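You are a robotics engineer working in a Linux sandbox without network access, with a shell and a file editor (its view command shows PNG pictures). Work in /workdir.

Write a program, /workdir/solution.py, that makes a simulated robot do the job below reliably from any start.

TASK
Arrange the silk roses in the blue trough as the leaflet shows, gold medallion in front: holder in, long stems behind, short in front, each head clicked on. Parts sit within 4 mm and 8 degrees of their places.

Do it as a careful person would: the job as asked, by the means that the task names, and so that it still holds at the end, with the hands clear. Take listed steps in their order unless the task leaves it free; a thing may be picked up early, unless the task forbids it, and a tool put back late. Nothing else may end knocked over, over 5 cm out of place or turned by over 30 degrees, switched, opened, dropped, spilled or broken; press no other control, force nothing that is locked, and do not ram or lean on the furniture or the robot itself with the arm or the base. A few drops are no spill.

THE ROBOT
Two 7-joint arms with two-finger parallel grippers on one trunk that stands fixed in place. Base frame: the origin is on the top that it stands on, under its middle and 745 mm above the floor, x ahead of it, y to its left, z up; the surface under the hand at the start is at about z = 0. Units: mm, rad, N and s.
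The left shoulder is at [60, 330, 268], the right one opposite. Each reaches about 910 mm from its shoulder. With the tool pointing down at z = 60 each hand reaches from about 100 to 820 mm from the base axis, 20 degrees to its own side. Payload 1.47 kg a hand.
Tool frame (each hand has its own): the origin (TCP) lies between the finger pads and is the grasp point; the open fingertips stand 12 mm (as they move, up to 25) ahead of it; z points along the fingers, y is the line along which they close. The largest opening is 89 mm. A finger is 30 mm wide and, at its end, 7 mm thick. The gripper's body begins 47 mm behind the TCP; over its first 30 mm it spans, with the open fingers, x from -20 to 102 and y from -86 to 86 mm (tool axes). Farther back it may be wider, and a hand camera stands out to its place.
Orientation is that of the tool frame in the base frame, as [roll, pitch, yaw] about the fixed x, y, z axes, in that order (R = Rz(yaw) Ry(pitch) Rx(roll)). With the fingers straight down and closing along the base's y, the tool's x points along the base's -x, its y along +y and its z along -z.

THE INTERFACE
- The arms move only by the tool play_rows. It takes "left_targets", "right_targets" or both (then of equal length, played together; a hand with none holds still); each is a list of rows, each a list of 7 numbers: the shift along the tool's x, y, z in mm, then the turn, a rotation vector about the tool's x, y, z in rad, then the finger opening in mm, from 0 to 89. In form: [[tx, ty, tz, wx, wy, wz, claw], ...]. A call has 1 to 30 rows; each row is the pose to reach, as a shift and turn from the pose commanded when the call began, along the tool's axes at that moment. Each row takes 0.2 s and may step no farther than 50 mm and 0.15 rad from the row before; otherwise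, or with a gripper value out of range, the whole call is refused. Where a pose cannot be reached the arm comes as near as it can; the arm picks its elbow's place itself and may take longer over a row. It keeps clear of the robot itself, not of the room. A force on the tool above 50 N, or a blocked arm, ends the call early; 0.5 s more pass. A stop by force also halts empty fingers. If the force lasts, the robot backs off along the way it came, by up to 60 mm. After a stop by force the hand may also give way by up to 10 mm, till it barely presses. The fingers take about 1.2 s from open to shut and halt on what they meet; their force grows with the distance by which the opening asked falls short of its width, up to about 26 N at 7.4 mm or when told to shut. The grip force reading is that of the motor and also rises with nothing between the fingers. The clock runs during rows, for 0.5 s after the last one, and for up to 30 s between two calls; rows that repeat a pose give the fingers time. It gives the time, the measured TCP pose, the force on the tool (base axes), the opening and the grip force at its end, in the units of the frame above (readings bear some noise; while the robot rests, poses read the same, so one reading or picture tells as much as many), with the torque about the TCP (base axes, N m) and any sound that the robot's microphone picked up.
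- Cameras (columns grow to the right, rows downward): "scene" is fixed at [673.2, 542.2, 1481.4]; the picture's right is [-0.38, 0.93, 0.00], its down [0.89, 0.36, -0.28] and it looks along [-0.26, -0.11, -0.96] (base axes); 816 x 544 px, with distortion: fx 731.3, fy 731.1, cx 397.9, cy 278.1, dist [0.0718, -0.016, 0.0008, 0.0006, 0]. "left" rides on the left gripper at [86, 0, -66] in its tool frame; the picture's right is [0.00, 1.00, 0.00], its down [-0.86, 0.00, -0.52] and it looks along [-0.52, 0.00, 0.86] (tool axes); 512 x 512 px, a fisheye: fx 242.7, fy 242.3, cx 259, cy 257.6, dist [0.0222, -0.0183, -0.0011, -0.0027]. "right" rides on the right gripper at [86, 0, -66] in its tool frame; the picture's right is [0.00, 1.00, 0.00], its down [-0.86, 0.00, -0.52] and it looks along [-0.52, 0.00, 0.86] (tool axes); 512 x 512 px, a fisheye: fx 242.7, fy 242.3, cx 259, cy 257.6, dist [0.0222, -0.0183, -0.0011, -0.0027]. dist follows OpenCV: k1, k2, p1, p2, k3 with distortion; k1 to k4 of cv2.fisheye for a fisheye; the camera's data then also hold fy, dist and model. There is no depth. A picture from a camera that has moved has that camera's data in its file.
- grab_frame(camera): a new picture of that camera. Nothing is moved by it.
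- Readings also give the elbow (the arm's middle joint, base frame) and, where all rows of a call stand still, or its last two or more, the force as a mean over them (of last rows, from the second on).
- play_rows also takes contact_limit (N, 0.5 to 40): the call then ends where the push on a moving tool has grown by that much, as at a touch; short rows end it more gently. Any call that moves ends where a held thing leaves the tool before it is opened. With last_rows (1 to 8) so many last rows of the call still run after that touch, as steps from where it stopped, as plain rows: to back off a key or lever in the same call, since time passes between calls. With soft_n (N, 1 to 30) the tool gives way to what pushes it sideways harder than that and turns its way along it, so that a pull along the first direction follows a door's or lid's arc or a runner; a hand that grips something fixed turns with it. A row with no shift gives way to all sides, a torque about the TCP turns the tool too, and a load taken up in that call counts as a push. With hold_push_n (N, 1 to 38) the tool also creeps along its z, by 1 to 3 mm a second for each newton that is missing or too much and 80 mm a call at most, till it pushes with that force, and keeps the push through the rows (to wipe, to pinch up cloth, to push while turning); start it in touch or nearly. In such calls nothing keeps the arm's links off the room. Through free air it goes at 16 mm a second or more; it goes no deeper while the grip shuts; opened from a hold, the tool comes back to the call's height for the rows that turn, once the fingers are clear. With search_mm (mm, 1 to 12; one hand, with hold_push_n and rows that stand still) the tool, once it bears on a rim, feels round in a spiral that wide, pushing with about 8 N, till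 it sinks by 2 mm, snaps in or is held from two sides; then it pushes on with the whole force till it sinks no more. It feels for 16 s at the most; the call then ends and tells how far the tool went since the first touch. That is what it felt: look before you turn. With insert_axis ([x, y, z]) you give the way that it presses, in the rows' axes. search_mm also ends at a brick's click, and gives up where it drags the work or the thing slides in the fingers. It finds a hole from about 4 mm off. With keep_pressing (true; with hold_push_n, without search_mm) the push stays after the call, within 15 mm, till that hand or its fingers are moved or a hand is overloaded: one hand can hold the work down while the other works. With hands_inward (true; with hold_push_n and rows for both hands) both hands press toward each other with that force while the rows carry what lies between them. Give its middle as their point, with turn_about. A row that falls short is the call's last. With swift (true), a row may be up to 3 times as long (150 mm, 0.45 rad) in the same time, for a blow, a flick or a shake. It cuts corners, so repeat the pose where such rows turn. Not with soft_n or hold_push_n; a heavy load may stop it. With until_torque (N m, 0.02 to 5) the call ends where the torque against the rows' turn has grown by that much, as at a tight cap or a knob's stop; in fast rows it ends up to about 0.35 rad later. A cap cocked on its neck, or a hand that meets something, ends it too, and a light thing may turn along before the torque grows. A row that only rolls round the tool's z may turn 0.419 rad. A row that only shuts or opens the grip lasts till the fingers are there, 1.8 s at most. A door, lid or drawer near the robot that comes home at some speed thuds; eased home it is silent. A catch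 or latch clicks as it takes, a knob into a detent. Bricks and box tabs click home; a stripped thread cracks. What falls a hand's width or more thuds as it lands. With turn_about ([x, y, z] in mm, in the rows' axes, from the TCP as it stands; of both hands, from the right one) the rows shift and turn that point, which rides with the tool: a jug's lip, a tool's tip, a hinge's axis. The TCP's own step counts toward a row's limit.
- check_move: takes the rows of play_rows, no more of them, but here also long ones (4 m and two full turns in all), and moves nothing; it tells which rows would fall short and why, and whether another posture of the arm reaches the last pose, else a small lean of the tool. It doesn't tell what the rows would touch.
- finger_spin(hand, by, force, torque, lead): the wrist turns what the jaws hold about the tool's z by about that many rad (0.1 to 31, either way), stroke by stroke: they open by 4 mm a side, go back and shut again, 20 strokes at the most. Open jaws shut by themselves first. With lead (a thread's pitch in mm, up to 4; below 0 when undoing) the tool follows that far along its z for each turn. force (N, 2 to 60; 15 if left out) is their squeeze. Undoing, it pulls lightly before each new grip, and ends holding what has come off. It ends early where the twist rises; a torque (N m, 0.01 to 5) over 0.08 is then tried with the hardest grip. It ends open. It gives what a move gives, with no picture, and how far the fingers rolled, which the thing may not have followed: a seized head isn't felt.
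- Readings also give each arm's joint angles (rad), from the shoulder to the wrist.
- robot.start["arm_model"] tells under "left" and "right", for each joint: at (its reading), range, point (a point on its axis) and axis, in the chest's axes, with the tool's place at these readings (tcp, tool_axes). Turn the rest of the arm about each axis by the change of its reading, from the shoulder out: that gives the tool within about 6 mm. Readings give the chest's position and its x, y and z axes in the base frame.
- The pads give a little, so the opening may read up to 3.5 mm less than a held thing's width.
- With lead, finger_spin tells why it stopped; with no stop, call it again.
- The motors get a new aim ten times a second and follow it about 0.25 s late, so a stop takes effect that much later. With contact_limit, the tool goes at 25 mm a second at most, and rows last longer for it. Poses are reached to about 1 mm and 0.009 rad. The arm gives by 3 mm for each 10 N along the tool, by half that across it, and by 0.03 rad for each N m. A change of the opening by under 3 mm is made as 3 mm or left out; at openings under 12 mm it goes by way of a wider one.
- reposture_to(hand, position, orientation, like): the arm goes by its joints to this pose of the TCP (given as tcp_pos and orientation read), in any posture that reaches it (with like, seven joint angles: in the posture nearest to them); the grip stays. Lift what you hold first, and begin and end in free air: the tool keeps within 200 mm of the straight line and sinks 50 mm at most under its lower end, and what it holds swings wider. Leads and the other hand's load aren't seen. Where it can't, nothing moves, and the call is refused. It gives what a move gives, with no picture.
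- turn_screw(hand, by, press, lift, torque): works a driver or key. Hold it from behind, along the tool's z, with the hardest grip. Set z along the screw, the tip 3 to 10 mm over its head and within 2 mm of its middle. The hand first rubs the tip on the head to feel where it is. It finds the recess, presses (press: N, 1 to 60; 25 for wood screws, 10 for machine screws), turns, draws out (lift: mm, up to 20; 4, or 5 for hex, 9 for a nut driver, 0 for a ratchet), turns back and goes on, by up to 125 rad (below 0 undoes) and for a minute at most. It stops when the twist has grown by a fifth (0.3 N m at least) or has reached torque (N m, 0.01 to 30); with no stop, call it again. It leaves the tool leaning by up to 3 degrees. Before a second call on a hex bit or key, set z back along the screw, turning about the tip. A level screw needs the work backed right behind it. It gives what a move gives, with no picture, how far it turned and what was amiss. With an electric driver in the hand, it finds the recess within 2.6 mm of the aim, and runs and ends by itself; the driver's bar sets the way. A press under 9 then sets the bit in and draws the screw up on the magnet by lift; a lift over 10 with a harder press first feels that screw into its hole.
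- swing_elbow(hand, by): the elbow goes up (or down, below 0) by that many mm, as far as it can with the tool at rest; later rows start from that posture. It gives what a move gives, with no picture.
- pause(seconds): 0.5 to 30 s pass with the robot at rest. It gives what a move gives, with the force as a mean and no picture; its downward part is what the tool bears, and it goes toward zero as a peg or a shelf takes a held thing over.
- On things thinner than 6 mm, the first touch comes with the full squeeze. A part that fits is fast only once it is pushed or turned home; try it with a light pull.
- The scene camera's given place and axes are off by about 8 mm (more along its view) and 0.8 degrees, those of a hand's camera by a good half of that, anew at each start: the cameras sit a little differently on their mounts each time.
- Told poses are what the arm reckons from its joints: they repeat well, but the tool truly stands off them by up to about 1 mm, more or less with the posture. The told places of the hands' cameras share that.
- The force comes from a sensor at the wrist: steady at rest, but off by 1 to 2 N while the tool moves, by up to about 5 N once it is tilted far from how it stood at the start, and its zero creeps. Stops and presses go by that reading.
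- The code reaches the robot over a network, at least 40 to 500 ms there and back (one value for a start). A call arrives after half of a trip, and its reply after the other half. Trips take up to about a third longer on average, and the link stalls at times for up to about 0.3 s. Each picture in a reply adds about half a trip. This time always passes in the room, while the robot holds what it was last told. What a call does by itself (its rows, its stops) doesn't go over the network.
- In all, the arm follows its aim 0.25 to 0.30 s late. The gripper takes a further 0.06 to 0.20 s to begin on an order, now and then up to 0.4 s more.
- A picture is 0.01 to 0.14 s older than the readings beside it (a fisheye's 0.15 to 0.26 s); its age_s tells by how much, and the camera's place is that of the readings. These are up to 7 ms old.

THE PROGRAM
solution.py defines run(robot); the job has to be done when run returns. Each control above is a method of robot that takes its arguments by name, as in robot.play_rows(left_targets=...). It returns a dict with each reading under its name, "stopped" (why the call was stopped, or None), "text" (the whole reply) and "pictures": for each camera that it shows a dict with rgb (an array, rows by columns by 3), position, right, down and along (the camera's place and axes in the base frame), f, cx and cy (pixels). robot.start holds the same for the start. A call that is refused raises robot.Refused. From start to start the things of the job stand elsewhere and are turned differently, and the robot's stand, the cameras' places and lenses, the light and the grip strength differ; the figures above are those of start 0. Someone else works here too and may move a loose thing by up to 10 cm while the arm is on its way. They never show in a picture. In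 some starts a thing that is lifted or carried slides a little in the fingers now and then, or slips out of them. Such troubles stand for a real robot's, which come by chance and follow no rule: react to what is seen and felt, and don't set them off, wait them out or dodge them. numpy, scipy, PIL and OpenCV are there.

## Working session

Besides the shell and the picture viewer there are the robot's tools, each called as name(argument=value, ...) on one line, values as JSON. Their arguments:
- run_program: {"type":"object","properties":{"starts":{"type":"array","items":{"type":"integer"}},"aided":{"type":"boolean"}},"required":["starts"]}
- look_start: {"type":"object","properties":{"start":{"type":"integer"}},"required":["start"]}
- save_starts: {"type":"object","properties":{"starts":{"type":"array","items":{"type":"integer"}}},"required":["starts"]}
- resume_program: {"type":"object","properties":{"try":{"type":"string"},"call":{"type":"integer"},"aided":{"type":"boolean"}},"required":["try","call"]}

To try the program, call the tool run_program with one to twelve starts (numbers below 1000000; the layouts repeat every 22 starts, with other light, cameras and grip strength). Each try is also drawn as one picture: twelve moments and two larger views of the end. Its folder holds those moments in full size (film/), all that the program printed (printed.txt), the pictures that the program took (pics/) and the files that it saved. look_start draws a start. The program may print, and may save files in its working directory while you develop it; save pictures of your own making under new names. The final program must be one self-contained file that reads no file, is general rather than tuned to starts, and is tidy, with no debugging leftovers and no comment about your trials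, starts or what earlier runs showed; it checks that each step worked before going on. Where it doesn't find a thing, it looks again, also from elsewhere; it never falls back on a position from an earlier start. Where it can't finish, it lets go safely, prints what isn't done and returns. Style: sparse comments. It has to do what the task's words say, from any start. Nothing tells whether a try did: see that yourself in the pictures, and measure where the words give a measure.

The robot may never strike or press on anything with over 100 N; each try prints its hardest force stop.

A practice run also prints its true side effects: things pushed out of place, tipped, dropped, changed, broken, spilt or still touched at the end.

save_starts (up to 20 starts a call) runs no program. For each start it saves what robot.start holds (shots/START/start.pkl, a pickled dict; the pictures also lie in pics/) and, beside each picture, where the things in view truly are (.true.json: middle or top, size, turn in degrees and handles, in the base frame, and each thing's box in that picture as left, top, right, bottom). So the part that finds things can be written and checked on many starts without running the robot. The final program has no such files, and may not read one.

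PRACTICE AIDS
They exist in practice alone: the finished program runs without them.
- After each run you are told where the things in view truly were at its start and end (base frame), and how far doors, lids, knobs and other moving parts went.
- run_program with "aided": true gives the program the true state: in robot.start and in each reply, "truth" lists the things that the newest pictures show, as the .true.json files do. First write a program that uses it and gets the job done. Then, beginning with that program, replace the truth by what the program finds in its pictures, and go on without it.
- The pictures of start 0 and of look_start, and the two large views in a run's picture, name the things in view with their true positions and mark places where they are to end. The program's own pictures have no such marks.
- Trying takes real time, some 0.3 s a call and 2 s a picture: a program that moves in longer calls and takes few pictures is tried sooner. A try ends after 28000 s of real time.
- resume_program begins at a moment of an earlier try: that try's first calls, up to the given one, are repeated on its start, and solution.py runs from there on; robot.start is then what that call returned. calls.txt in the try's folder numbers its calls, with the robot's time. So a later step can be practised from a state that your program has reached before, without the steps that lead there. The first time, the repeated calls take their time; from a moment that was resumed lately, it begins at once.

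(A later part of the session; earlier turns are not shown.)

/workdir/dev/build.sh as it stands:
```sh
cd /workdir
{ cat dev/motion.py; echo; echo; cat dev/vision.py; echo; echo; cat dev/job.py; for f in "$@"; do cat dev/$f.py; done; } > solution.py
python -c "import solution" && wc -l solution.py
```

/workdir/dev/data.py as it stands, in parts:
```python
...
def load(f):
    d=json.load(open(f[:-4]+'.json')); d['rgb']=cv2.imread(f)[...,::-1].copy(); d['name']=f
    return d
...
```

run_program(starts=[1030,1031,1022,1026,1006], aided=true)

```text
start 1030: the program ran to its end; ended at 1150 s after 517 calls; force stops 0; side effects: none; picture: runs/083_start1030/film.png
truly, at the start (base frame, mm): blue flower trough middle [351.0, 300.0, 47.0], turned 90.0 degrees; green stem holder middle [496.0, 300.0, 43.0], turned 90.0 degrees; long rose stem middle [327.0, -30.0, 73.0], turned -180.0 degrees; long rose stem middle [327.0, 45.0, 73.0], turned -180.0 degrees; long rose stem middle [327.0, 120.0, 73.0], turned -180.0 degrees; short rose stem middle [440.0, -48.0, 56.0], turned -15.0 degrees; short rose stem middle [457.0, 45.0, 56.0], turned -180.0 degrees; short rose stem middle [457.0, 120.0, 56.0], turned -180.0 degrees; white silk rose middle [456.0, 557.0, 42.0], turned 90.0 degrees; red silk rose middle [336.0, 475.0, 42.0], turned 90.0 degrees; white silk rose middle [336.0, 639.0, 42.0], turned 90.0 degrees; pink silk rose middle [456.0, 475.0, 42.0], turned 90.0 degrees; yellow silk rose middle [456.0, 639.0, 42.0], turned 90.0 degrees; pink silk rose middle [336.0, 557.0, 42.0], turned 90.0 degrees; brown work board middle [396.0, 300.0, 16.0], turned 90.0 degrees
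truly, at the end (base frame, mm): blue flower trough middle [351.0, 300.0, 47.0], turned 90.0 degrees; green stem holder middle [350.0, 299.0, 70.0], turned 90.0 degrees; long rose stem middle [322.0, 365.0, 108.0], turned 90.0 degrees; long rose stem middle [322.0, 299.0, 108.0], turned 91.0 degrees; long rose stem middle [321.0, 233.0, 108.0], turned 91.0 degrees; short rose stem middle [378.0, 365.0, 91.0], turned 91.0 degrees; short rose stem middle [378.0, 298.0, 91.0], turned 90.0 degrees; short rose stem middle [378.0, 233.0, 91.0], turned -90.0 degrees; white silk rose middle [456.0, 557.0, 42.0], turned 90.0 degrees; red silk rose middle [336.0, 475.0, 42.0], turned 90.0 degrees; white silk rose middle [336.0, 639.0, 42.0], turned 90.0 degrees; pink silk rose middle [456.0, 475.0, 42.0], turned 90.0 degrees; yellow silk rose middle [456.0, 639.0, 42.0], turned 90.0 degrees; pink silk rose middle [336.0, 557.0, 42.0], turned 90.0 degrees; brown work board middle [396.0, 300.0, 16.0], turned 90.0 degrees
long stem: it slipped out of the fingers (long)
short stem: the stem isn't where it was
short stem: it slipped out of the fingers (short)

start 1031: the program ran to its end; ended at 733 s after 453 calls; force stops 0; side effects: none; picture: runs/083_start1031/film.png
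truly, at the start (base frame, mm): blue flower trough middle [349.0, 191.0, 47.0], turned 87.0 degrees; green stem holder middle [494.0, 183.0, 43.0], turned 87.0 degrees; long rose stem middle [307.0, -137.0, 73.0], turned 177.0 degrees; long rose stem middle [311.0, -63.0, 73.0], turned 177.0 degrees; long rose stem middle [315.0, 12.0, 73.0], turned 177.0 degrees; short rose stem middle [437.0, -144.0, 56.0], turned 177.0 degrees; short rose stem middle [441.0, -69.0, 56.0], turned 177.0 degrees; short rose stem middle [445.0, 6.0, 56.0], turned 177.0 degrees; white silk rose middle [467.0, 442.0, 42.0], turned 87.0 degrees; red silk rose middle [343.0, 366.0, 42.0], turned 87.0 degrees; white silk rose middle [352.0, 530.0, 42.0], turned 87.0 degrees; pink silk rose middle [463.0, 360.0, 42.0], turned 87.0 degrees; yellow silk rose middle [472.0, 524.0, 42.0], turned 87.0 degrees; pink silk rose middle [348.0, 448.0, 42.0], turned 87.0 degrees; brown work board middle [394.0, 188.0, 16.0], turned 87.0 degrees
truly, at the end (base frame, mm): blue flower trough middle [349.0, 191.0, 47.0], turned 87.0 degrees; green stem holder middle [350.0, 192.0, 70.0], turned 87.0 degrees; long rose stem middle [318.0, 127.0, 108.0], turned 87.0 degrees; long rose stem middle [325.0, 259.0, 108.0], turned 87.0 degrees; long rose stem middle [322.0, 193.0, 108.0], turned 86.0 degrees; short rose stem middle [381.0, 256.0, 91.0], turned 88.0 degrees; short rose stem middle [374.0, 124.0, 91.0], turned 87.0 degrees; short rose stem middle [378.0, 190.0, 91.0], turned 88.0 degrees; white silk rose middle [467.0, 442.0, 42.0], turned 87.0 degrees; red silk rose middle [343.0, 366.0, 42.0], turned 87.0 degrees; white silk rose middle [352.0, 530.0, 42.0], turned 87.0 degrees; pink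 silk rose middle [463.0, 360.0, 42.0], turned 87.0 degrees; yellow silk rose middle [472.0, 524.0, 42.0], turned 87.0 degrees; pink silk rose middle [348.0, 448.0, 42.0], turned 87.0 degrees; brown work board middle [394.0, 188.0, 16.0], turned 87.0 degrees
holder: the grip missed (holder)
long stem: it slipped out of the fingers (long)
long stem: it slipped out of the fingers (long)
short stem: it slipped out of the fingers (short)

start 1022: the program ran to its end; ended at 995 s after 576 calls; force stops 0; side effects: none; picture: runs/083_start1022/film.png
truly, at the start (base frame, mm): blue flower trough middle [257.0, 328.0, 47.0], turned -75.0 degrees; green stem holder middle [421.0, 311.0, 43.0], turned 92.0 degrees; long rose stem middle [262.0, -25.0, 73.0], turned -178.0 degrees; long rose stem middle [260.0, 50.0, 73.0], turned -178.0 degrees; long rose stem middle [257.0, 125.0, 73.0], turned -178.0 degrees; short rose stem middle [392.0, -20.0, 56.0], turned -178.0 degrees; short rose stem middle [390.0, 54.0, 56.0], turned -178.0 degrees; short rose stem middle [387.0, 129.0, 56.0], turned -178.0 degrees; white silk rose middle [372.0, 566.0, 42.0], turned 92.0 degrees; red silk rose middle [255.0, 480.0, 42.0], turned 92.0 degrees; white silk rose middle [249.0, 644.0, 42.0], turned 92.0 degrees; pink silk rose middle [375.0, 484.0, 42.0], turned 92.0 degrees; yellow silk rose middle [369.0, 648.0, 42.0], turned 92.0 degrees; pink silk rose middle [252.0, 562.0, 42.0], turned 92.0 degrees; rose leaflet middle [24.0, 654.0, 133.0], turned 90.0 degrees; brown work board middle [321.0, 307.0, 16.0], turned 92.0 degrees
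truly, at the end (base frame, mm): blue flower trough middle [257.0, 328.0, 47.0], turned -75.0 degrees; green stem holder middle [256.0, 328.0, 70.0], turned 105.0 degrees; long rose stem middle [266.0, 399.0, 108.0], turned -77.0 degrees; long rose stem middle [301.0, 272.0, 108.0], turned -74.0 degrees; long rose stem middle [284.0, 335.0, 108.0], turned -75.0 degrees; short rose stem middle [246.0, 258.0, 91.0], turned -75.0 degrees; short rose stem middle [211.0, 385.0, 91.0], turned -75.0 degrees; short rose stem middle [229.0, 321.0, 91.0], turned -75.0 degrees; white silk rose middle [372.0, 566.0, 42.0], turned 92.0 degrees; red silk rose middle [255.0, 480.0, 42.0], turned 92.0 degrees; white silk rose middle [249.0, 644.0, 42.0], turned 92.0 degrees; pink silk rose middle [375.0, 484.0, 42.0], turned 92.0 degrees; yellow silk rose middle [369.0, 648.0, 42.0], turned 92.0 degrees; pink silk rose middle [252.0, 562.0, 42.0], turned 92.0 degrees; brown work board middle [321.0, 307.0, 16.0], turned 92.0 degrees
long stem: it slipped out of the fingers (long)
long stem: it slipped out of the fingers (long)
short stem: it slipped out of the fingers (short)
short stem: the hand touched something

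start 1026: the program ran to its end; ended at 654 s after 383 calls; force stops 0; side effects: none; picture: runs/083_start1026/film.png
truly, at the start (base frame, mm): blue flower trough middle [311.0, 327.0, 47.0], turned 91.0 degrees; green stem holder middle [456.0, 330.0, 43.0], turned 91.0 degrees; long rose stem middle [281.0, -20.0, 22.0], turned 55.0 degrees; long rose stem middle [291.0, 72.0, 73.0], turned -179.0 degrees; long rose stem middle [289.0, 147.0, 73.0], turned -179.0 degrees; short rose stem middle [422.0, 0.0, 56.0], turned -179.0 degrees; short rose stem middle [421.0, 74.0, 56.0], turned -179.0 degrees; short rose stem middle [419.0, 149.0, 56.0], turned -179.0 degrees; white silk rose middle [411.0, 586.0, 42.0], turned 91.0 degrees; red silk rose middle [292.0, 502.0, 42.0], turned 91.0 degrees; white silk rose middle [289.0, 666.0, 42.0], turned 91.0 degrees; pink silk rose middle [412.0, 504.0, 42.0], turned 91.0 degrees; yellow silk rose middle [409.0, 668.0, 42.0], turned 91.0 degrees; pink silk rose middle [291.0, 584.0, 42.0], turned 91.0 degrees; rose leaflet middle [9.0, 658.0, 133.0], turned 89.0 degrees; brown work board middle [356.0, 328.0, 16.0], turned 91.0 degrees
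truly, at the end (base frame, mm): blue flower trough middle [311.0, 327.0, 47.0], turned 91.0 degrees; green stem holder middle [310.0, 326.0, 70.0], turned 91.0 degrees; long rose stem middle [283.0, 259.0, 108.0], turned -89.0 degrees; long rose stem middle [281.0, 392.0, 108.0], turned 91.0 degrees; long rose stem middle [282.0, 326.0, 108.0], turned 91.0 degrees; short rose stem middle [339.0, 261.0, 91.0], turned 91.0 degrees; short rose stem middle [338.0, 393.0, 91.0], turned 92.0 degrees; short rose stem middle [339.0, 327.0, 91.0], turned 91.0 degrees; white silk rose middle [411.0, 586.0, 42.0], turned 91.0 degrees; red silk rose middle [292.0, 502.0, 42.0], turned 91.0 degrees; white silk rose middle [289.0, 666.0, 42.0], turned 91.0 degrees; pink silk rose middle [412.0, 504.0, 42.0], turned 91.0 degrees; yellow silk rose middle [409.0, 668.0, 42.0], turned 91.0 degrees; pink silk rose middle [291.0, 584.0, 42.0], turned 91.0 degrees; brown work board middle [356.0, 328.0, 16.0], turned 91.0 degrees
short stem: it slipped out of the fingers (short)
short stem: it slipped out of the fingers (short)

start 1006: the program ran to its end; ended at 1289 s after 548 calls; force stops 0; side effects: none; picture: runs/083_start1006/film.png
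truly, at the start (base frame, mm): blue flower trough middle [300.0, 312.0, 47.0], turned 90.0 degrees; green stem holder middle [445.0, 312.0, 43.0], turned 90.0 degrees; long rose stem middle [276.0, -19.0, 73.0], turned -180.0 degrees; long rose stem middle [276.0, 56.0, 73.0], turned -180.0 degrees; long rose stem middle [275.0, 131.0, 73.0], turned -180.0 degrees; short rose stem middle [471.0, -80.0, 11.0], turned 58.0 degrees; short rose stem middle [406.0, 57.0, 56.0], turned -180.0 degrees; short rose stem middle [405.0, 132.0, 56.0], turned -180.0 degrees; white silk rose middle [404.0, 569.0, 42.0], turned 90.0 degrees; red silk rose middle [284.0, 486.0, 42.0], turned 90.0 degrees; white silk rose middle [283.0, 650.0, 42.0], turned 90.0 degrees; pink silk rose middle [404.0, 487.0, 42.0], turned 90.0 degrees; yellow silk rose middle [403.0, 651.0, 42.0], turned 90.0 degrees; pink silk rose middle [284.0, 568.0, 42.0], turned 90.0 degrees; brown work board middle [345.0, 312.0, 16.0], turned 90.0 degrees
truly, at the end (base frame, mm): blue flower trough middle [300.0, 312.0, 47.0], turned 90.0 degrees; green stem holder middle [298.0, 310.0, 70.0], turned 90.0 degrees; long rose stem middle [270.0, 376.0, 108.0], turned 90.0 degrees; long rose stem middle [269.0, 245.0, 108.0], turned 91.0 degrees; long rose stem middle [269.0, 311.0, 108.0], turned 90.0 degrees; short rose stem middle [325.0, 377.0, 91.0], turned -90.0 degrees; short rose stem middle [325.0, 245.0, 91.0], turned 89.0 degrees; short rose stem middle [326.0, 310.0, 91.0], turned 89.0 degrees; white silk rose middle [404.0, 569.0, 42.0], turned 90.0 degrees; red silk rose middle [284.0, 486.0, 42.0], turned 90.0 degrees; white silk rose middle [283.0, 650.0, 42.0], turned 90.0 degrees;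 pink silk rose middle [404.0, 487.0, 42.0], turned 90.0 degrees; yellow silk rose middle [403.0, 651.0, 42.0], turned 90.0 degrees; pink silk rose middle [284.0, 568.0, 42.0], turned 90.0 degrees; brown work board middle [345.0, 312.0, 16.0], turned 90.0 degrees
long stem: it slipped out of the fingers (long)
short stem: it slipped out of the fingers (short)
short stem: it slipped out of the fingers (short)
```

```bash
cd /workdir; python dev/k4.py 083 | grep -v "^    refused" | grep -v "hover<pick_stem\|hover<inspect" | cut -c1-230; python dev/k6.py 083 | cut -c1-200 | head -14; grep -B7 -A3 "TROUBLE the hand touched" runs/083_start1022/dbg.txt | cut -c1-220; grep -B5 -A2 "TROUBLE the stem isn't" runs/083_start1030/dbg.txt | cut -c1-220
```

```text
083_start1006 T 1288.3 n 163 refused 0 base 1.3 q1 -1.9..2.6 q2min -0.50 elbow x -75 lean []
   t 160.8 dt 3.1 dq 0.3 err 0.00 [-1.06  0.3   0.65  1.59  2.95 -1.32 -0.38] [-1.21  0.39  0.51  1.45  2.95 -1.35 -0.69] cam 326 mast 622 hover<survey<take_stock<ts<cho
   t 645.4 dt 3.4 dq 0.6 err 0.02 [-1.07  0.2   1.65  1.91  2.93 -1.25  0.65] [-0.85  0.2   1.04  1.77  2.96 -1.27  0.24] cam 246 mast 337 hover<survey<take_stock<ts<cho
   t 755.8 dt 3.2 dq 0.4 err 0.03 [-1.21  0.39  0.5   1.44  2.96 -1.35 -0.7 ] [-1.09  0.27  0.73  1.64  2.96 -1.3  -0.33] cam 312 mast 603 hover<survey<take_stock<ts<cho
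083_start1022 T 994.4 n 185 refused 2 base 0.9 q1 -1.6..2.9 q2min -0.81 elbow x -146 lean []
083_start1026 T 653.5 n 106 refused 0 base 1.0 q1 -1.8..2.6 q2min -0.50 elbow x -75 lean []
083_start1030 T 1148.8 n 187 refused 0 base 1.2 q1 -1.7..2.5 q2min -0.67 elbow x -77 lean []
   t 20.6 dt 3.5 dq 0.6 err 0.06 [ 0.72 -0.5  -0.01  2.13 -0.01  1.51 -2.43] [ 0.75  0.13  0.06  1.75 -0.01  1.26 -2.33] cam 267 mast 250 hover<survey<prepare<attempt<r
   t 27.4 dt 6.8 dq 3.9 err 0.02 [ 0.75  0.13  0.06  1.75 -0.01  1.26 -2.33] [-0.03 -0.44  0.02  2.18  0.01  1.4   1.56] cam 361 mast 330 turn_wrist<hover<survey<prepar
   t 72.8 dt 2.9 dq 0.3 err 0.04 [-0.05  0.49  0.41  1.46  2.94 -1.24  0.28] [-0.32  0.54  0.38  1.52  2.93 -1.11 -0.02] cam 360 mast 475 hover<prepare<attempt<run<run_
   t 77.5 dt 4.7 dq 2.0 err 0.04 [-0.32  0.54  0.38  1.52  2.93 -1.11 -0.02] [-0.38  0.39  0.39  1.74  2.97 -1.04  1.95] cam 360 mast 526 hover<prepare<attempt<run<run_
   t 160.0 dt 2.9 dq 0.3 err 0.01 [-0.4   0.22  0.96  1.74  2.96 -1.28  0.6 ] [-0.46  0.29  0.69  1.61  2.95 -1.31  0.26] cam 286 mast 357 hover<survey<take_stock<ts<cho
   t 656.0 dt 2.9 dq 0.3 err 0.01 [-0.23  0.26  0.76  1.66  2.96 -1.29  0.57] [-0.34  0.36  0.57  1.5   2.95 -1.34  0.26] cam 303 mast 374 hover<survey<take_stock<ts<cho
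   t 659.3 dt 3.3 dq 0.7 err 0.04 [-0.34  0.36  0.57  1.5   2.95 -1.34  0.26] [-1.04  0.21  0.96  1.75  2.96 -1.27 -0.04] cam 277 mast 487 hover<survey<take_stock<ts<cho
083_start1031 T 733.2 n 156 refused 0 base 0.9 q1 -1.3..2.6 q2min -0.57 elbow x -78 lean []
   t 634.5 dt 3.2 dq 1.3 err 3.18 [-0.02  0.01  0.34  1.76  2.95 -1.36 -1.1 ] [-1.22  0.24  1.66  1.86  2.9  -1.31 -0.78] cam 295 mast 493 approach<put_stem<put_stem_
held 0 refused 0 638 [430  55  14   7   7  12  31  18   4  33  27   0]
held 0 refused 1 0 [0 0 0 0 0 0 0 0 0 0 0 0]
held 1 refused 0 159 [111  48   0   0   0   0   0   0   0   0   0   0]
held 1 refused 1 2 [0 2 0 0 0 0 0 0 0 0 0 0]
[0.22 0.22 0.23 0.26 0.29 0.35 0.6  0.61 0.62 0.64 0.66 0.66 0.69 0.8  1.05]

0.07 True [-1.12  0.19  1.26  1.67  2.96 -1.42 -1.37] [-0.25 -0.18  0.63  2.11  2.79 -1.44  0.42] [410. 344. 328.] [299. 326. 311.] cam 149 mast 387 approach<put_stem
0.08 True [-0.4  -0.29  0.74  2.14  2.85 -1.46  0.3 ] [-1.13  0.2   1.27  1.67  2.95 -1.42 -1.37] [276. 325. 321.] [410. 344. 328.] cam 126 mast 377 turn_wrist<lay_down<set_down
 853.3 look 100 gauge<g [152.4 379.1 294.2] -1.68 8.0
 853.3   fit sight short [154.6  397.26 197.8 ] d [ 0.44  6.54 -1.74] dyaw 4.8 share 0.89 err [ 1.79  5.65 -3.7 ] yaw 3.7 tilt 0.5/1
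 853.3 sight held [38.8   0.31 90.12]
 853.3   fit sight short [153.88 390.73 201.81] d [-0.28  0.01  2.27] dyaw 5.2 share 0.85 err [ 1.03 -1.19  0.31] yaw 4.1 tilt 0.2/1
 853.3 sight held [42.    0.27 83.12]
 853.3 gauge held [42.    0.27 83.12] err [ 1.03 -1.19  0.31] yaw -1.1 tilt 0.2/1 FIRM
 854.4   X [154.3 379.1 292.1] [-0.7  0.7  0.5] ["left hand out of reach, approached as far as the arm can: row 1 (row 1: the arm would meet the robot's body; short by 8.0 mm and 0.0 rad)"]
 854.4 TROUBLE the hand touched something
 885.5   X [384.9 317.3 101.7] [-0.6  0.3  1.4] ["stopped in row 12 (left hand): the force on the tool changed by as much as was asked; the commanded pose now lies on the row's line, as far along as the tool go"]
 890.7 lay_down short [414.16 362.88  18.  ] 47
 903.3 look 101 survey<take_stock [283.9 652.3 274.7] -3.1 88.7
 561.9 look 57 check_stem<plant [323.4 148.5 224.9] 1.57 23.8
 580.5 look 58 check_stem<plant [294.1 153.  224.6] 1.23 23.8
 591.2 look 59 inspect<study_fallen [327.9 196.6 177.8] 0.5 15.6
 602.0 look 60 inspect<study_fallen [328.9 197.2 177.8] 2.6 15.6
 612.4 look 61 inspect<study_fallen [327.3 196.  177.2] -1.59 15.6
 612.4 TROUBLE the stem isn't where it was
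 635.7 look 62 survey<take_stock [417.5 -42.1 274.9] -3.14 88.9
 650.7 look 63 survey<take_stock [477.5  71.6 275.1] -3.14 88.9
```

```bash
cd /workdir; sh dev/build.sh dbg qlog hdrop
```

```text
1558 solution.py
```

run_program(starts=[1052,1053,1044,1035], aided=true)

```text
start 1052: the program ran to its end; ended at 2413 s after 1364 calls; force stops 0; side effects: none; picture: runs/084_start1052/film.png
truly, at the start (base frame, mm): blue flower trough middle [351.0, 300.0, 47.0], turned 90.0 degrees; green stem holder middle [496.0, 300.0, 43.0], turned 90.0 degrees; long rose stem middle [327.0, -30.0, 73.0], turned -180.0 degrees; long rose stem middle [327.0, 45.0, 73.0], turned -180.0 degrees; long rose stem middle [327.0, 120.0, 73.0], turned -180.0 degrees; short rose stem middle [440.0, -48.0, 56.0], turned -15.0 degrees; short rose stem middle [457.0, 45.0, 56.0], turned -180.0 degrees; short rose stem middle [457.0, 120.0, 56.0], turned -180.0 degrees; white silk rose middle [456.0, 557.0, 42.0], turned 90.0 degrees; red silk rose middle [336.0, 475.0, 42.0], turned 90.0 degrees; white silk rose middle [336.0, 639.0, 42.0], turned 90.0 degrees; pink silk rose middle [456.0, 475.0, 42.0], turned 90.0 degrees; yellow silk rose middle [456.0, 639.0, 42.0], turned 90.0 degrees; pink silk rose middle [336.0, 557.0, 42.0], turned 90.0 degrees; brown work board middle [396.0, 300.0, 16.0], turned 90.0 degrees; rose leaflet middle [16.0, 625.0, 133.0], turned 89.0 degrees
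truly, at the end (base frame, mm): blue flower trough middle [351.0, 300.0, 47.0], turned 90.0 degrees; green stem holder middle [350.0, 300.0, 70.0], turned 90.0 degrees; long rose stem middle [322.0, 234.0, 108.0], turned 90.0 degrees; long rose stem middle [323.0, 366.0, 108.0], turned 89.0 degrees; long rose stem middle [323.0, 301.0, 108.0], turned 89.0 degrees; short rose stem middle [378.0, 234.0, 91.0], turned 97.0 degrees; short rose stem middle [379.0, 366.0, 91.0], turned 91.0 degrees; short rose stem middle [378.0, 299.0, 91.0], turned 88.0 degrees; white silk rose middle [322.0, 234.0, 185.0], turned 88.0 degrees; red silk rose middle [323.0, 301.0, 185.0], turned 86.0 degrees; white silk rose middle [323.0, 366.0, 185.0], turned 89.0 degrees; pink silk rose middle [378.0, 234.0, 150.0], turned 49.0 degrees; yellow silk rose middle [378.0, 299.0, 150.0], turned 87.0 degrees; pink silk rose middle [379.0, 366.0, 150.0], turned 6.0 degrees; brown work board middle [396.0, 300.0, 16.0], turned 90.0 degrees
pink head: it slipped out of the fingers (pink)
pink head: the head doesn't click on
pink head: it slipped out of the fingers (pink)
pink head: the hand touched something
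pink head: the hand touched something
pink head: the head doesn't click on
red head: it slipped out of the fingers (red)

start 1053: the program ran to its end; ended at 3675 s after 2284 calls; force stops 0; side effects: none; picture: runs/084_start1053/film.png
truly, at the start (base frame, mm): blue flower trough middle [349.0, 191.0, 47.0], turned 87.0 degrees; green stem holder middle [494.0, 183.0, 43.0], turned 87.0 degrees; long rose stem middle [307.0, -137.0, 73.0], turned 177.0 degrees; long rose stem middle [311.0, -63.0, 73.0], turned 177.0 degrees; long rose stem middle [315.0, 12.0, 73.0], turned 177.0 degrees; short rose stem middle [437.0, -144.0, 56.0], turned 177.0 degrees; short rose stem middle [441.0, -69.0, 56.0], turned 177.0 degrees; short rose stem middle [445.0, 6.0, 56.0], turned 177.0 degrees; white silk rose middle [467.0, 442.0, 42.0], turned 87.0 degrees; red silk rose middle [343.0, 366.0, 42.0], turned 87.0 degrees; white silk rose middle [352.0, 530.0, 42.0], turned 87.0 degrees; pink silk rose middle [463.0, 360.0, 42.0], turned 87.0 degrees; yellow silk rose middle [472.0, 524.0, 42.0], turned 87.0 degrees; pink silk rose middle [348.0, 448.0, 42.0], turned 87.0 degrees; brown work board middle [394.0, 188.0, 16.0], turned 87.0 degrees
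truly, at the end (base frame, mm): blue flower trough middle [349.0, 191.0, 47.0], turned 87.0 degrees; green stem holder middle [349.0, 192.0, 70.0], turned 87.0 degrees; long rose stem middle [316.0, 128.0, 108.0], turned 89.0 degrees; long rose stem middle [326.0, 259.0, 108.0], turned 97.0 degrees; long rose stem middle [320.0, 195.0, 108.0], turned 98.0 degrees; short rose stem middle [373.0, 125.0, 91.0], turned 87.0 degrees; short rose stem middle [381.0, 257.0, 91.0], turned 85.0 degrees; short rose stem middle [377.0, 190.0, 91.0], turned 87.0 degrees; white silk rose middle [316.0, 128.0, 185.0], turned 21.0 degrees; red silk rose middle [320.0, 195.0, 185.0], turned 105.0 degrees; white silk rose middle [326.0, 259.0, 185.0], turned 28.0 degrees; pink silk rose middle [373.0, 125.0, 150.0], turned 87.0 degrees; yellow silk rose middle [377.0, 190.0, 150.0], turned 88.0 degrees; pink silk rose middle [381.0, 257.0, 150.0], turned 84.0 degrees; brown work board middle [394.0, 189.0, 16.0], turned 87.0 degrees
holder: the grip missed (holder)
white head: it slipped out of the fingers (white)
white head: the head doesn't click on
red head: it slipped out of the fingers (red)
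red head: the head doesn't click on
red head: the head doesn't click on
white head: it slipped out of the fingers (white)
white head: the head doesn't click on
white head: the head doesn't click on

start 1044: the program ran to its end; ended at 1460 s after 806 calls; force stops 0; side effects: none; picture: runs/084_start1044/film.png
truly, at the start (base frame, mm): blue flower trough middle [257.0, 328.0, 47.0], turned -75.0 degrees; green stem holder middle [421.0, 311.0, 43.0], turned 92.0 degrees; long rose stem middle [262.0, -25.0, 73.0], turned -178.0 degrees; long rose stem middle [260.0, 50.0, 73.0], turned -178.0 degrees; long rose stem middle [257.0, 125.0, 73.0], turned -178.0 degrees; short rose stem middle [392.0, -20.0, 56.0], turned -178.0 degrees; short rose stem middle [390.0, 54.0, 56.0], turned -178.0 degrees; short rose stem middle [387.0, 129.0, 56.0], turned -178.0 degrees; white silk rose middle [372.0, 566.0, 42.0], turned 92.0 degrees; red silk rose middle [255.0, 480.0, 42.0], turned 92.0 degrees; white silk rose middle [249.0, 644.0, 42.0], turned 92.0 degrees; pink silk rose middle [375.0, 484.0, 42.0], turned 92.0 degrees; yellow silk rose middle [369.0, 648.0, 42.0], turned 92.0 degrees; pink silk rose middle [252.0, 562.0, 42.0], turned 92.0 degrees; rose leaflet middle [24.0, 654.0, 133.0], turned 90.0 degrees; brown work board middle [321.0, 307.0, 16.0], turned 92.0 degrees
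truly, at the end (base frame, mm): blue flower trough middle [257.0, 328.0, 47.0], turned -75.0 degrees; green stem holder middle [259.0, 329.0, 70.0], turned 105.0 degrees; long rose stem middle [270.0, 399.0, 108.0], turned -75.0 degrees; long rose stem middle [303.0, 272.0, 108.0], turned -75.0 degrees; long rose stem middle [286.0, 336.0, 108.0], turned -75.0 degrees; short rose stem middle [215.0, 385.0, 91.0], turned -75.0 degrees; short rose stem middle [232.0, 321.0, 91.0], turned -75.0 degrees; white silk rose middle [270.0, 399.0, 185.0], turned -76.0 degrees; red silk rose middle [286.0, 336.0, 185.0], turned -76.0 degrees; white silk rose middle [304.0, 271.0, 185.0], turned 18.0 degrees; pink silk rose middle [248.0, 258.0, 150.0], turned -133.0 degrees; yellow silk rose middle [232.0, 321.0, 150.0], turned -76.0 degrees; pink silk rose middle [215.0, 385.0, 150.0], turned -77.0 degrees; brown work board middle [321.0, 307.0, 16.0], turned 92.0 degrees
pink head: it slipped out of the fingers (pink)
pink head: it slipped out of the fingers (pink)
white head: it slipped out of the fingers (white)

start 1035: the program ran to its end; ended at 3117 s after 1580 calls; force stops 0; side effects: none; picture: runs/084_start1035/film.png
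truly, at the start (base frame, mm): blue flower trough middle [305.0, 272.0, 47.0], turned 88.0 degrees; green stem holder middle [434.0, 298.0, 43.0], turned -93.0 degrees; long rose stem middle [267.0, -57.0, 73.0], turned 178.0 degrees; long rose stem middle [270.0, 18.0, 73.0], turned 178.0 degrees; long rose stem middle [273.0, 93.0, 73.0], turned 178.0 degrees; short rose stem middle [397.0, -62.0, 56.0], turned 178.0 degrees; short rose stem middle [400.0, 13.0, 56.0], turned 178.0 degrees; short rose stem middle [403.0, 88.0, 56.0], turned 178.0 degrees; white silk rose middle [421.0, 524.0, 42.0], turned 88.0 degrees; red silk rose middle [298.0, 447.0, 42.0], turned 88.0 degrees; white silk rose middle [305.0, 611.0, 42.0], turned 88.0 degrees; pink silk rose middle [418.0, 442.0, 42.0], turned 88.0 degrees; yellow silk rose middle [424.0, 606.0, 42.0], turned 88.0 degrees; pink silk rose middle [301.0, 529.0, 42.0], turned 88.0 degrees; brown work board middle [350.0, 270.0, 16.0], turned 88.0 degrees
truly, at the end (base frame, mm): blue flower trough middle [305.0, 272.0, 47.0], turned 88.0 degrees; green stem holder middle [305.0, 273.0, 70.0], turned -93.0 degrees; long rose stem middle [273.0, 208.0, 108.0], turned 85.0 degrees; long rose stem middle [279.0, 340.0, 108.0], turned 87.0 degrees; long rose stem middle [277.0, 275.0, 108.0], turned 88.0 degrees; short rose stem middle [330.0, 206.0, 91.0], turned 84.0 degrees; short rose stem middle [335.0, 337.0, 91.0], turned 91.0 degrees; short rose stem middle [332.0, 271.0, 91.0], turned 89.0 degrees; white silk rose middle [279.0, 340.0, 185.0], turned 11.0 degrees; red silk rose middle [277.0, 274.0, 185.0], turned 83.0 degrees; white silk rose middle [273.0, 208.0, 185.0], turned 86.0 degrees; pink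 silk rose middle [330.0, 206.0, 150.0], turned 85.0 degrees; yellow silk rose middle [332.0, 271.0, 150.0], turned 145.0 degrees; pink silk rose middle [335.0, 337.0, 150.0], turned 86.0 degrees; brown work board middle [350.0, 270.0, 16.0], turned 88.0 degrees
long stem: it slipped out of the fingers (long)
pink head: it slipped out of the fingers (pink)
pink head: the head doesn't click on
yellow head: it slipped out of the fingers (yellow)
yellow head: none is seen
yellow head: none is seen
yellow head: none is seen
white head: the head doesn't click on
red head: it slipped out of the fingers (red)
```

```bash
cd /workdir; python dev/k4.py 084 | grep "^084" | cut -c1-230; for r in 084_start1052 084_start1053 084_start1035; do echo == $r; grep -E "TROUBLE|DROP|take (pink|red|white|yellow)|put_head $|fit pick_head|lay_down" runs/$r/dbg.txt | sed -n '1,200p' | awk '/DROP/{f=1} f' | cut -c1-170 | head -42; done; grep -c "click on" runs/06[0-6]*/printed.txt | grep -v ":0"
```

```text
084_start1035 T 3116.1 n 324 refused 0 base 1.1 q1 -2.3..3.1 q2min -0.79 elbow x -115 lean []
084_start1044 T 1459.5 n 212 refused 4 base 0.9 q1 -2.3..2.7 q2min -0.69 elbow x -106 lean []
084_start1052 T 2412.3 n 255 refused 1 base 1.0 q1 -1.9..2.3 q2min -0.56 elbow x -92 lean [(1294.5, ['the left forearm leant on something, up to 58 N'], 'shift<move<ease<reach_down<fetch_head<cr'), (1296.7, ['the left forearm lean
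084_start1053 T 3674.8 n 368 refused 1 base 0.9 q1 -2.0..2.6 q2min -0.65 elbow x -110 lean []
== 084_start1052
 475.8 DROP pink f 0.31 [423.  419.8 274.8]
 479.1 TROUBLE it slipped out of the fingers (pink)
 547.7 take pink [-0.05 -0.   19.8 ] gap 48.8
 585.8 lay_down pink [513.   298.63  33.6 ] 90
 644.7 take pink [ 0.37 -0.   12.3 ] gap 48.8
 673.6 lay_down pink [488.19 253.52  33.6 ] -45
 725.7   fit pick_head pink [487.43 250.61  40.  ] d [ 0.14 -0.23  0.  ] dyaw 0.0 share 0.97 err [-0.57 -0.39 -0.5 ] yaw 43.2 tilt 0.0/0
 728.1   fit pick_head pink [487.13 250.92  40.  ] d [-0.31  0.31  0.  ] dyaw 0.0 share 0.97 err [-0.87 -0.08 -0.5 ] yaw 43.2 tilt 0.0/0
 733.0 take pink [-0.07 -0.    5.5 ] gap 48.4
 979.9 TROUBLE the head doesn't click on
1066.9   fit pick_head pink [486.83 251.67  40.  ] d [0.17 0.02 0.  ] dyaw 0.0 share 0.97 err [-1.17 -0.33 -0.5 ] yaw 42.2 tilt 0.0/0
1069.3   fit pick_head pink [486.76 251.79  40.  ] d [-0.07  0.11  0.  ] dyaw 0.0 share 0.97 err [-1.24 -0.21 -0.5 ] yaw 42.2 tilt 0.0/0
1074.0 take pink [-0.17  0.    5.2 ] gap 47.6
1091.9 put_head 
1139.3   fit pick_head yellow [454.63 638.42  52.  ] d [-0.19  0.05  0.  ] dyaw 0.0 share 0.96 err [-1.37 -0.58 -0.5 ] yaw 0.2 tilt 0.0/0
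1141.8   fit pick_head yellow [455.   637.91  52.  ] d [ 0.36 -0.51  0.  ] dyaw 0.0 share 0.96 err [-1.   -1.09 -0.5 ] yaw 0.2 tilt 0.0/0
1146.2 take yellow [0.17 0.   5.1 ] gap 47.2
1167.2 put_head 
1214.0   fit pick_head pink [334.99 555.56  52.  ] d [ 0.11 -0.67  0.  ] dyaw 0.0 share 0.97 err [-1.01 -1.44 -0.5 ] yaw 0.2 tilt 0.0/0
1216.4   fit pick_head pink [335.25 555.35  52.  ] d [ 0.27 -0.21  0.  ] dyaw 0.0 share 0.97 err [-0.75 -1.65 -0.5 ] yaw 0.2 tilt 0.0/0
1220.9 take pink [-0.19 -0.    5.  ] gap 47.2
1223.8 DROP pink f -0.50 [335.  555.5 139.3]
1229.1 TROUBLE it slipped out of the fingers (pink)
1294.5 TROUBLE the hand touched something
1384.8 TROUBLE the hand touched something
1469.9 take pink [-5.39  0.   20.44] gap 48.0
1496.5 lay_down pink [513.   298.63  33.6 ] 90
1555.7 take pink [-9.56 -0.   16.95] gap 48.0
1584.1 lay_down pink [513.19 253.63  33.6 ] 90
1643.3 take pink [ 0.59  0.   12.04] gap 47.6
1671.4 lay_down pink [488.   298.52  33.6 ] -45
1721.3   fit pick_head pink [487.87 295.98  40.  ] d [-0.41 -0.04  0.  ] dyaw 0.0 share 0.97 err [-1.13 -0.02 -0.5 ] yaw 86.2 tilt 0.0/0
1723.8   fit pick_head pink [487.88 296.56  40.  ] d [0.01 0.58 0.  ] dyaw 0.0 share 0.98 err [-1.12  0.56 -0.5 ] yaw 86.2 tilt 0.0/0
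1729.0 take pink [-0.2 -0.   5.1] gap 47.6
1980.7 TROUBLE the head doesn't click on
2068.9   fit pick_head white [454.62 556.07  52.  ] d [-1.12 -0.16  0.  ] dyaw 0.0 share 0.96 err [-1.38 -0.93 -0.5 ] yaw 0.2 tilt 0.0/0
2071.4   fit pick_head white [454.83 556.38  52.  ] d [0.2  0.32 0.  ] dyaw 0.0 share 0.96 err [-1.17 -0.62 -0.5 ] yaw 0.2 tilt 0.0/0
2075.6 take white [0.13 0.   5.3 ] gap 47.2
2094.3 put_head 
2141.2   fit pick_head red [334.94 473.68  52.  ] d [-0.04 -0.9   0.  ] dyaw 0.0 share 0.93 err [-1.06 -1.32 -0.5 ] yaw 0.2 tilt 0.0/0
2143.7   fit pick_head red [335.19 473.4   52.  ] d [ 0.25 -0.28  0.  ] dyaw 0.0 share 0.96 err [-0.81 -1.6  -0.5 ] yaw 0.2 tilt 0.0/0
2147.9 take red [ 0.11 -0.    5.  ] gap 47.2
== 084_start1053
 710.8 DROP white f 0.54 [405.3 307.3 273.7]
 714.0 TROUBLE it slipped out of the fingers (white)
 811.4 take white [-9.69 -0.   17.36] gap 47.1
 839.4 lay_down white [512.73 185.68  33.6 ] 86
 897.8 take white [ 0.17 -0.   11.71] gap 48.0
 925.7 lay_down white [490.74 232.23  33.6 ] -49
 977.9   fit pick_head white [492.8  234.44  40.  ] d [ 0.76 -1.24  0.  ] dyaw 0.0 share 0.92 err [ 0.8  -0.56 -0.5 ] yaw 65.2 tilt 0.0/0
 980.3   fit pick_head white [492.33 234.86  40.  ] d [-0.47  0.42  0.  ] dyaw 0.0 share 0.84 err [ 0.33 -0.14 -0.5 ] yaw 65.2 tilt 0.0/0
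 985.1 take white [0.17 0.   4.8 ] gap 46.8
1231.2 TROUBLE the head doesn't click on
1338.0   fit pick_head white [491.55 234.3   40.  ] d [-1.14 -0.8   0.  ] dyaw 0.0 share 0.90 err [ 0.55 -0.7  -0.5 ] yaw 66.2 tilt 0.0/0
1340.5   fit pick_head white [491.9  233.72  40.  ] d [ 0.35 -0.58  0.  ] dyaw 0.0 share 0.84 err [ 0.9  -1.28 -0.5 ] yaw 66.2 tilt 0.0/0
1345.6 take white [ 0.17 -0.    5.  ] gap 46.8
1369.3 put_head 
1418.5   fit pick_head red [344.26 365.95  52.  ] d [ 0.26 -0.22  0.  ] dyaw 0.0 share 0.93 err [ 1.26 -0.05 -0.5 ] yaw -0.8 tilt 0.0/0
1420.9   fit pick_head red [344.3  365.88  52.  ] d [ 0.04 -0.07  0.  ] dyaw 0.0 share 0.94 err [ 1.3  -0.12 -0.5 ] yaw -0.8 tilt 0.0/0
1425.5 take red [-0.05  0.    4.7 ] gap 47.1
1428.7 DROP red f -0.31 [344.6 366.1 191.6]
1433.4 TROUBLE it slipped out of the fingers (red)
1521.4   fit pick_head red [351.56 365.47  52.  ] d [ 0.37 -1.41  0.  ] dyaw 0.0 share 0.91 err [ 2.56 -1.53 -1.5 ] yaw 5.2 tilt 0.0/17
1523.8   fit pick_head red [351.02 365.47  52.  ] d [-0.54 -0.    0.  ] dyaw 0.0 share 0.93 err [ 2.02 -1.53 -1.5 ] yaw 5.2 tilt 0.0/17
1528.1 take red [-0.45  0.    5.4 ] gap 48.0
1827.0 TROUBLE the head doesn't click on
1944.5 take red [ 0.4  -0.   11.93] gap 47.1
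1969.6 lay_down red [512.73 185.68  33.6 ] 86
2019.1   fit pick_head red [513.94 185.73  40.  ] d [ 0.86 -1.31  0.  ] dyaw 0.0 share 0.93 err [ 0.94 -1.27 -0.5 ] yaw -14.8 tilt 0.0/0
2021.5   fit pick_head red [513.38 186.42  40.  ] d [-0.57  0.69  0.  ] dyaw 0.0 share 0.94 err [ 0.38 -0.58 -0.5 ] yaw -14.8 tilt 0.0/0
2026.6 take red [0.13 0.   5.3 ] gap 48.3
2258.9 TROUBLE the head doesn't click on
2357.2   fit pick_head red [513.63 186.31  40.  ] d [ 0.36 -0.61  0.  ] dyaw 0.0 share 0.93 err [ 0.63 -0.69 -0.5 ] yaw -15.8 tilt 0.0/0
2359.6   fit pick_head red [513.47 186.33  40.  ] d [-0.16  0.02  0.  ] dyaw 0.0 share 0.95 err [ 0.47 -0.67 -0.5 ] yaw -15.8 tilt 0.0/0
2364.8 take red [-0.17 -0.    5.2 ] gap 48.3
2403.3 put_head 
2450.9   fit pick_head white [352.33 529.71  52.  ] d [-0.98 -0.76  0.  ] dyaw 0.0 share 0.94 err [ 0.33 -0.29 -0.5 ] yaw -0.8 tilt 0.0/0
2453.4   fit pick_head white [352.51 530.13  52.  ] d [0.18 0.42 0.  ] dyaw 0.0 share 0.89 err [ 0.51  0.13 -0.5 ] yaw -0.8 tilt 0.0/0
2457.6 take white [-0.03  0.    5.1 ] gap 47.1
2461.4 DROP white f -0.05 [352.4 530.5 260.1]
2465.4 TROUBLE it slipped out of the fingers (white)
2546.9   fit pick_head white [355.01 535.46  52.  ] d [-1.64 -1.21  0.  ] dyaw 0.0 share 0.95 err [ 1.01  1.46 -0.5 ] yaw 3.2 tilt 0.0/15
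2549.3   fit pick_head white [355.62 535.67  52.  ] d [0.61 0.21 0.  ] dyaw 0.0 share 0.91 err [ 1.62  1.67 -0.5 ] yaw 3.2 tilt 0.0/15
2554.2 take white [0.02 0.   5.2 ] gap 47.1
2844.8 TROUBLE the head doesn't click on
== 084_start1035
 833.7 DROP pink f 0.52 [359.1 355.  275.2]
 837.3 TROUBLE it slipped out of the fingers (pink)
 946.1 take pink [-10.14  -0.    17.32] gap 48.4
 974.9 lay_down pink [472.94 262.15  33.6 ] 88
1037.6 take pink [-0.09  0.   12.92] gap 47.2
1067.8 lay_down pink [449.34 307.9   33.6 ] -47
1122.2   fit pick_head pink [450.01 309.27  40.  ] d [-0.31  0.03  0.  ] dyaw 0.0 share 0.97 err [-0.99  0.27 -0.5 ] yaw 0.2 tilt 0.0/0
1125.0   fit pick_head pink [450.18 309.41  40.  ] d [0.17 0.14 0.  ] dyaw 0.0 share 0.98 err [-0.82  0.41 -0.5 ] yaw 0.2 tilt 0.0/0
1130.2 take pink [ 0.56 -0.    5.1 ] gap 47.2
1410.7 TROUBLE the head doesn't click on
1509.6   fit pick_head pink [450.04 309.59  40.  ] d [-0.05 -0.2   0.  ] dyaw 0.0 share 0.98 err [-0.96 -0.41 -0.5 ] yaw 2.2 tilt 0.0/0
1512.5   fit pick_head pink [450.1  309.37  40.  ] d [ 0.06 -0.22  0.  ] dyaw 0.0 share 0.99 err [-0.9  -0.63 -0.5 ] yaw 2.2 tilt 0.0/0
1517.8 take pink [ 0.11 -0.    5.6 ] gap 46.8
1542.0 put_head 
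1592.7   fit pick_head yellow [424.01 606.39  52.  ] d [-0.12  0.34  0.  ] dyaw 0.0 share 0.95 err [ 0.01  0.39 -0.5 ] yaw 0.2 tilt 0.0/0
1595.5   fit pick_head yellow [424.02 606.04  52.  ] d [ 0.02 -0.34  0.  ] dyaw 0.0 share 0.96 err [ 0.02  0.04 -0.5 ] yaw 0.2 tilt 0.0/0
1600.8 take yellow [0.11 0.   5.7 ] gap 46.8
1606.4 DROP yellow f 0.22 [396.7 530.5 274.2]
1610.2 TROUBLE it slipped out of the fingers (yellow)
1642.8 TROUBLE none is seen
1676.4 TROUBLE none is seen
1709.1 TROUBLE none is seen
1788.2   fit pick_head pink [300.07 528.91  52.  ] d [-0.31 -0.68  0.  ] dyaw 0.0 share 0.97 err [-0.93 -0.09 -0.5 ] yaw -4.8 tilt 0.0/0
1791.2   fit pick_head pink [300.36 529.04  52.  ] d [0.29 0.12 0.  ] dyaw 0.0 share 0.97 err [-0.64  0.04 -0.5 ] yaw -4.8 tilt 0.0/0
1796.0 take pink [-0.4  -0.    7.29] gap 48.0
1867.4 put_head 
1917.5   fit pick_head white [413.44 523.68  52.  ] d [-1.38 -0.72  0.  ] dyaw 0.0 share 0.94 err [-2.56 -1.32 -0.5 ] yaw 2.2 tilt 0.0/15
1920.3   fit pick_head white [413.95 524.19  52.  ] d [0.51 0.5  0.  ] dyaw 0.0 share 0.95 err [-2.05 -0.81 -0.5 ] yaw 2.2 tilt 0.0/15
1925.0 take white [-1.07 -0.    5.69] gap 47.2
2291.9 TROUBLE the head doesn't click on
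2409.7   fit pick_head white [303.57 611.44  52.  ] d [-1.34 -0.36  0.  ] dyaw 0.0 share 0.94 err [-1.43  0.44 -0.5 ] yaw 0.2 tilt 0.0/0
2412.6   fit pick_head white [303.62 611.32  52.  ] d [ 0.05 -0.12  0.  ] dyaw 0.0 share 0.94 err [-1.38  0.32 -0.5 ] yaw 0.2 tilt 0.0/0
2417.6 take white [ 0.1 -0.   5.2] gap 46.8
2441.5 put_head 
2506.3 take white [ 0.2   0.   11.94] gap 48.8
2530.4 lay_down white [447.95 262.92  33.6 ] -47
2582.5   fit pick_head white [444.97 258.93  40.  ] d [-0.31 -1.36  0.  ] dyaw 0.0 share 0.97 err [-1.03 -0.07 -0.5 ] yaw 76.2 tilt 0.0/0
2585.3   fit pick_head white [445.02 259.04  40.  ] d [0.05 0.1  0.  ] dyaw 0.0 share 0.97 err [-0.98  0.04 -0.5 ] yaw 76.2 tilt 0.0/0
2590.8 take white [-0.39  0.    5.1 ] gap 48.4
2626.6 put_head 
2695.6 take yellow [-16.81  -0.    19.72] gap 48.4
2727.1 lay_down yellow [472.94 262.15  33.6 ] 88
runs/063_start1008/printed.txt:1
runs/064_start1005/printed.txt:1
```

```bash
cd /workdir; awk '$1>=733 && $1<=800' runs/084_start1052/dbg.txt | cut -c1-150 | sed 's/\["stopped in row/[row/; s/(left hand): the force.*//' | head -30; echo ...; awk '$1>=1074 && $1<=1092' runs/084_start1052/dbg.txt | cut -c1-150 | sed 's/\["stopped in row/[row/; s/(left hand): the force.*//'; echo; awk '$1>=1270 && $1<=1300 || $1>=1365 && $1<=1390' runs/084_start1052/dbg.txt | cut -c1-240; python - <<'E'
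import json,numpy as np
L=json.load(open('/workdir/runs/084_start1052/qlog.json'))
for l in L:
    if l.get('lean') or 1288<l.get('t',0)<1294: print(l['t'],np.round(l['q'],2),l['lean'])
E
```

```text
 733.0 take pink [-0.07 -0.    5.5 ] gap 48.4
 737.1 lift [-0.2  0.   0. ]
 738.5 look 89 track<approach [377.8 232.4 274.9] 1.79 48.4
 738.5   fit refit_trough trough [350.18 299.92   0.  ] d [-0.42 -0.03  0.  ] dyaw 0.0 share 0.98 err [-0.82 -0.08  0.  ] yaw -0.0 tilt 0.0/0
 746.1 aim [377.67 233.05 175.7 ]
 748.4   X [377.9 232.5 167. ] [ 0.1 -0.1  1.6] [row 9 
 754.3 aim [377.72 231.53 169.  ]
 756.1   X [378.3 231.4 166.7] [0.1 0.3 1.6] [row 6 
 762.0 aim [378.02 235.63 169.2 ]
 763.2   X [378.1 235.4 173.3] [0.  0.2 1.4] [row 3 
 767.2 aim [378.92 233.33 169.7 ]
 769.1   X [379.6 232.9 166.7] [-0.6 -0.3  1.4] [row 6 
 773.9 aim [376.43 231.94 170.1 ]
 775.9   X [377.5 231.5 166.9] [-0.1  0.1  1.9] [row 7 
 781.8 aim [379.33 234.14 171.  ]
 783.0   X [379.4 233.8 173.4] [-0.1 -0.2  1.4] [row 3 
 787.0 aim [375.93 233.04 170.7 ]
 788.4   X [376.8 233.  173.4] [-0.6 -0.1  1.6] [row 4 
 792.4 aim [377.73 233.04 170.6 ]
 794.4   X [378.1 232.9 166.6] [-0.4 -0.2  1.3] [row 7 
...
1074.0 take pink [-0.17  0.    5.2 ] gap 47.6
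1078.1 lift [-1.   0.3  0. ]
1080.1 look 101 track<approach [377.8 232.7 275.1] 2.24 47.6
1080.1   fit refit_trough trough [350.59 299.81   0.  ] d [-0.01 -0.15  0.  ] dyaw -0.0 share 0.99 err [-0.41 -0.19  0.  ] yaw -0.1 tilt 0.0/0
1085.6 aim [376.5  232.56 176.1 ]
1087.8   X [376.6 232.9 166.8] [-0.9  0.3  1.2] [row 8 
1089.6   X [376.2 232.1 165.8] [-0.5  0.2  2.8] ['heard: snap', "stopped in row 5 
1091.9 put_head 

1279.0 look 124 inspect<fetch_head [271.1 559.1 151.4] -1.58 66.0
1279.0 fit_head pink [269.6  563.1   22.89] from [270.9  559.61  52.  ] share 0.80 bearing 34 err [-1.57 -0.01  3.39] yaw -10.0 tilt 178.9/180
1294.5   X [283.9 559.1 103.1] [-1.2  0.5  0.3] ['the left forearm leant on something, up to 58 N', 'stopped in row 13 (left hand): the arm was blocked (forearm on something outside); the commanded pose is now the measured one']
1294.5 TROUBLE the hand touched something
1296.7   X [282.5 558.4 274.6] [-0.8  0.5  0.1] ['the left forearm leant on something, up to 13 N']
1366.1 look 133 inspect<fetch_head [275.5 558.6 152.2] -1.58 66.0
1366.1 fit_head pink [269.8  563.01  22.71] from [274.9  559.63  52.  ] share 0.80 bearing 24 err [-1.3  -0.04  3.21] yaw -32.4 tilt 179.4/180
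1383.6 reach_down [277.34 557.51  38.13] z [-0.63  0.46 -0.63] q [-0.23  0.76 -0.01  2.01  2.44 -1.14 -0.31]
1384.8   X [277.7 557.7  50.4] [-0.9  0.2 -0.1] ["stopped in row 3 (left hand): the force on the tool changed by as much as was asked; the commanded pose now lies on the row's line, as far along as the tool got"]
1384.8 TROUBLE the hand touched something
1294.5 [-0.12  0.5  -0.01  2.29  2.24 -1.06 -0.33] ['the left forearm leant on something, up to 58 N']
1296.7 [-0.18  0.11 -0.    2.16  2.34 -1.39 -0.76] ['the left forearm leant on something, up to 13 N']
```

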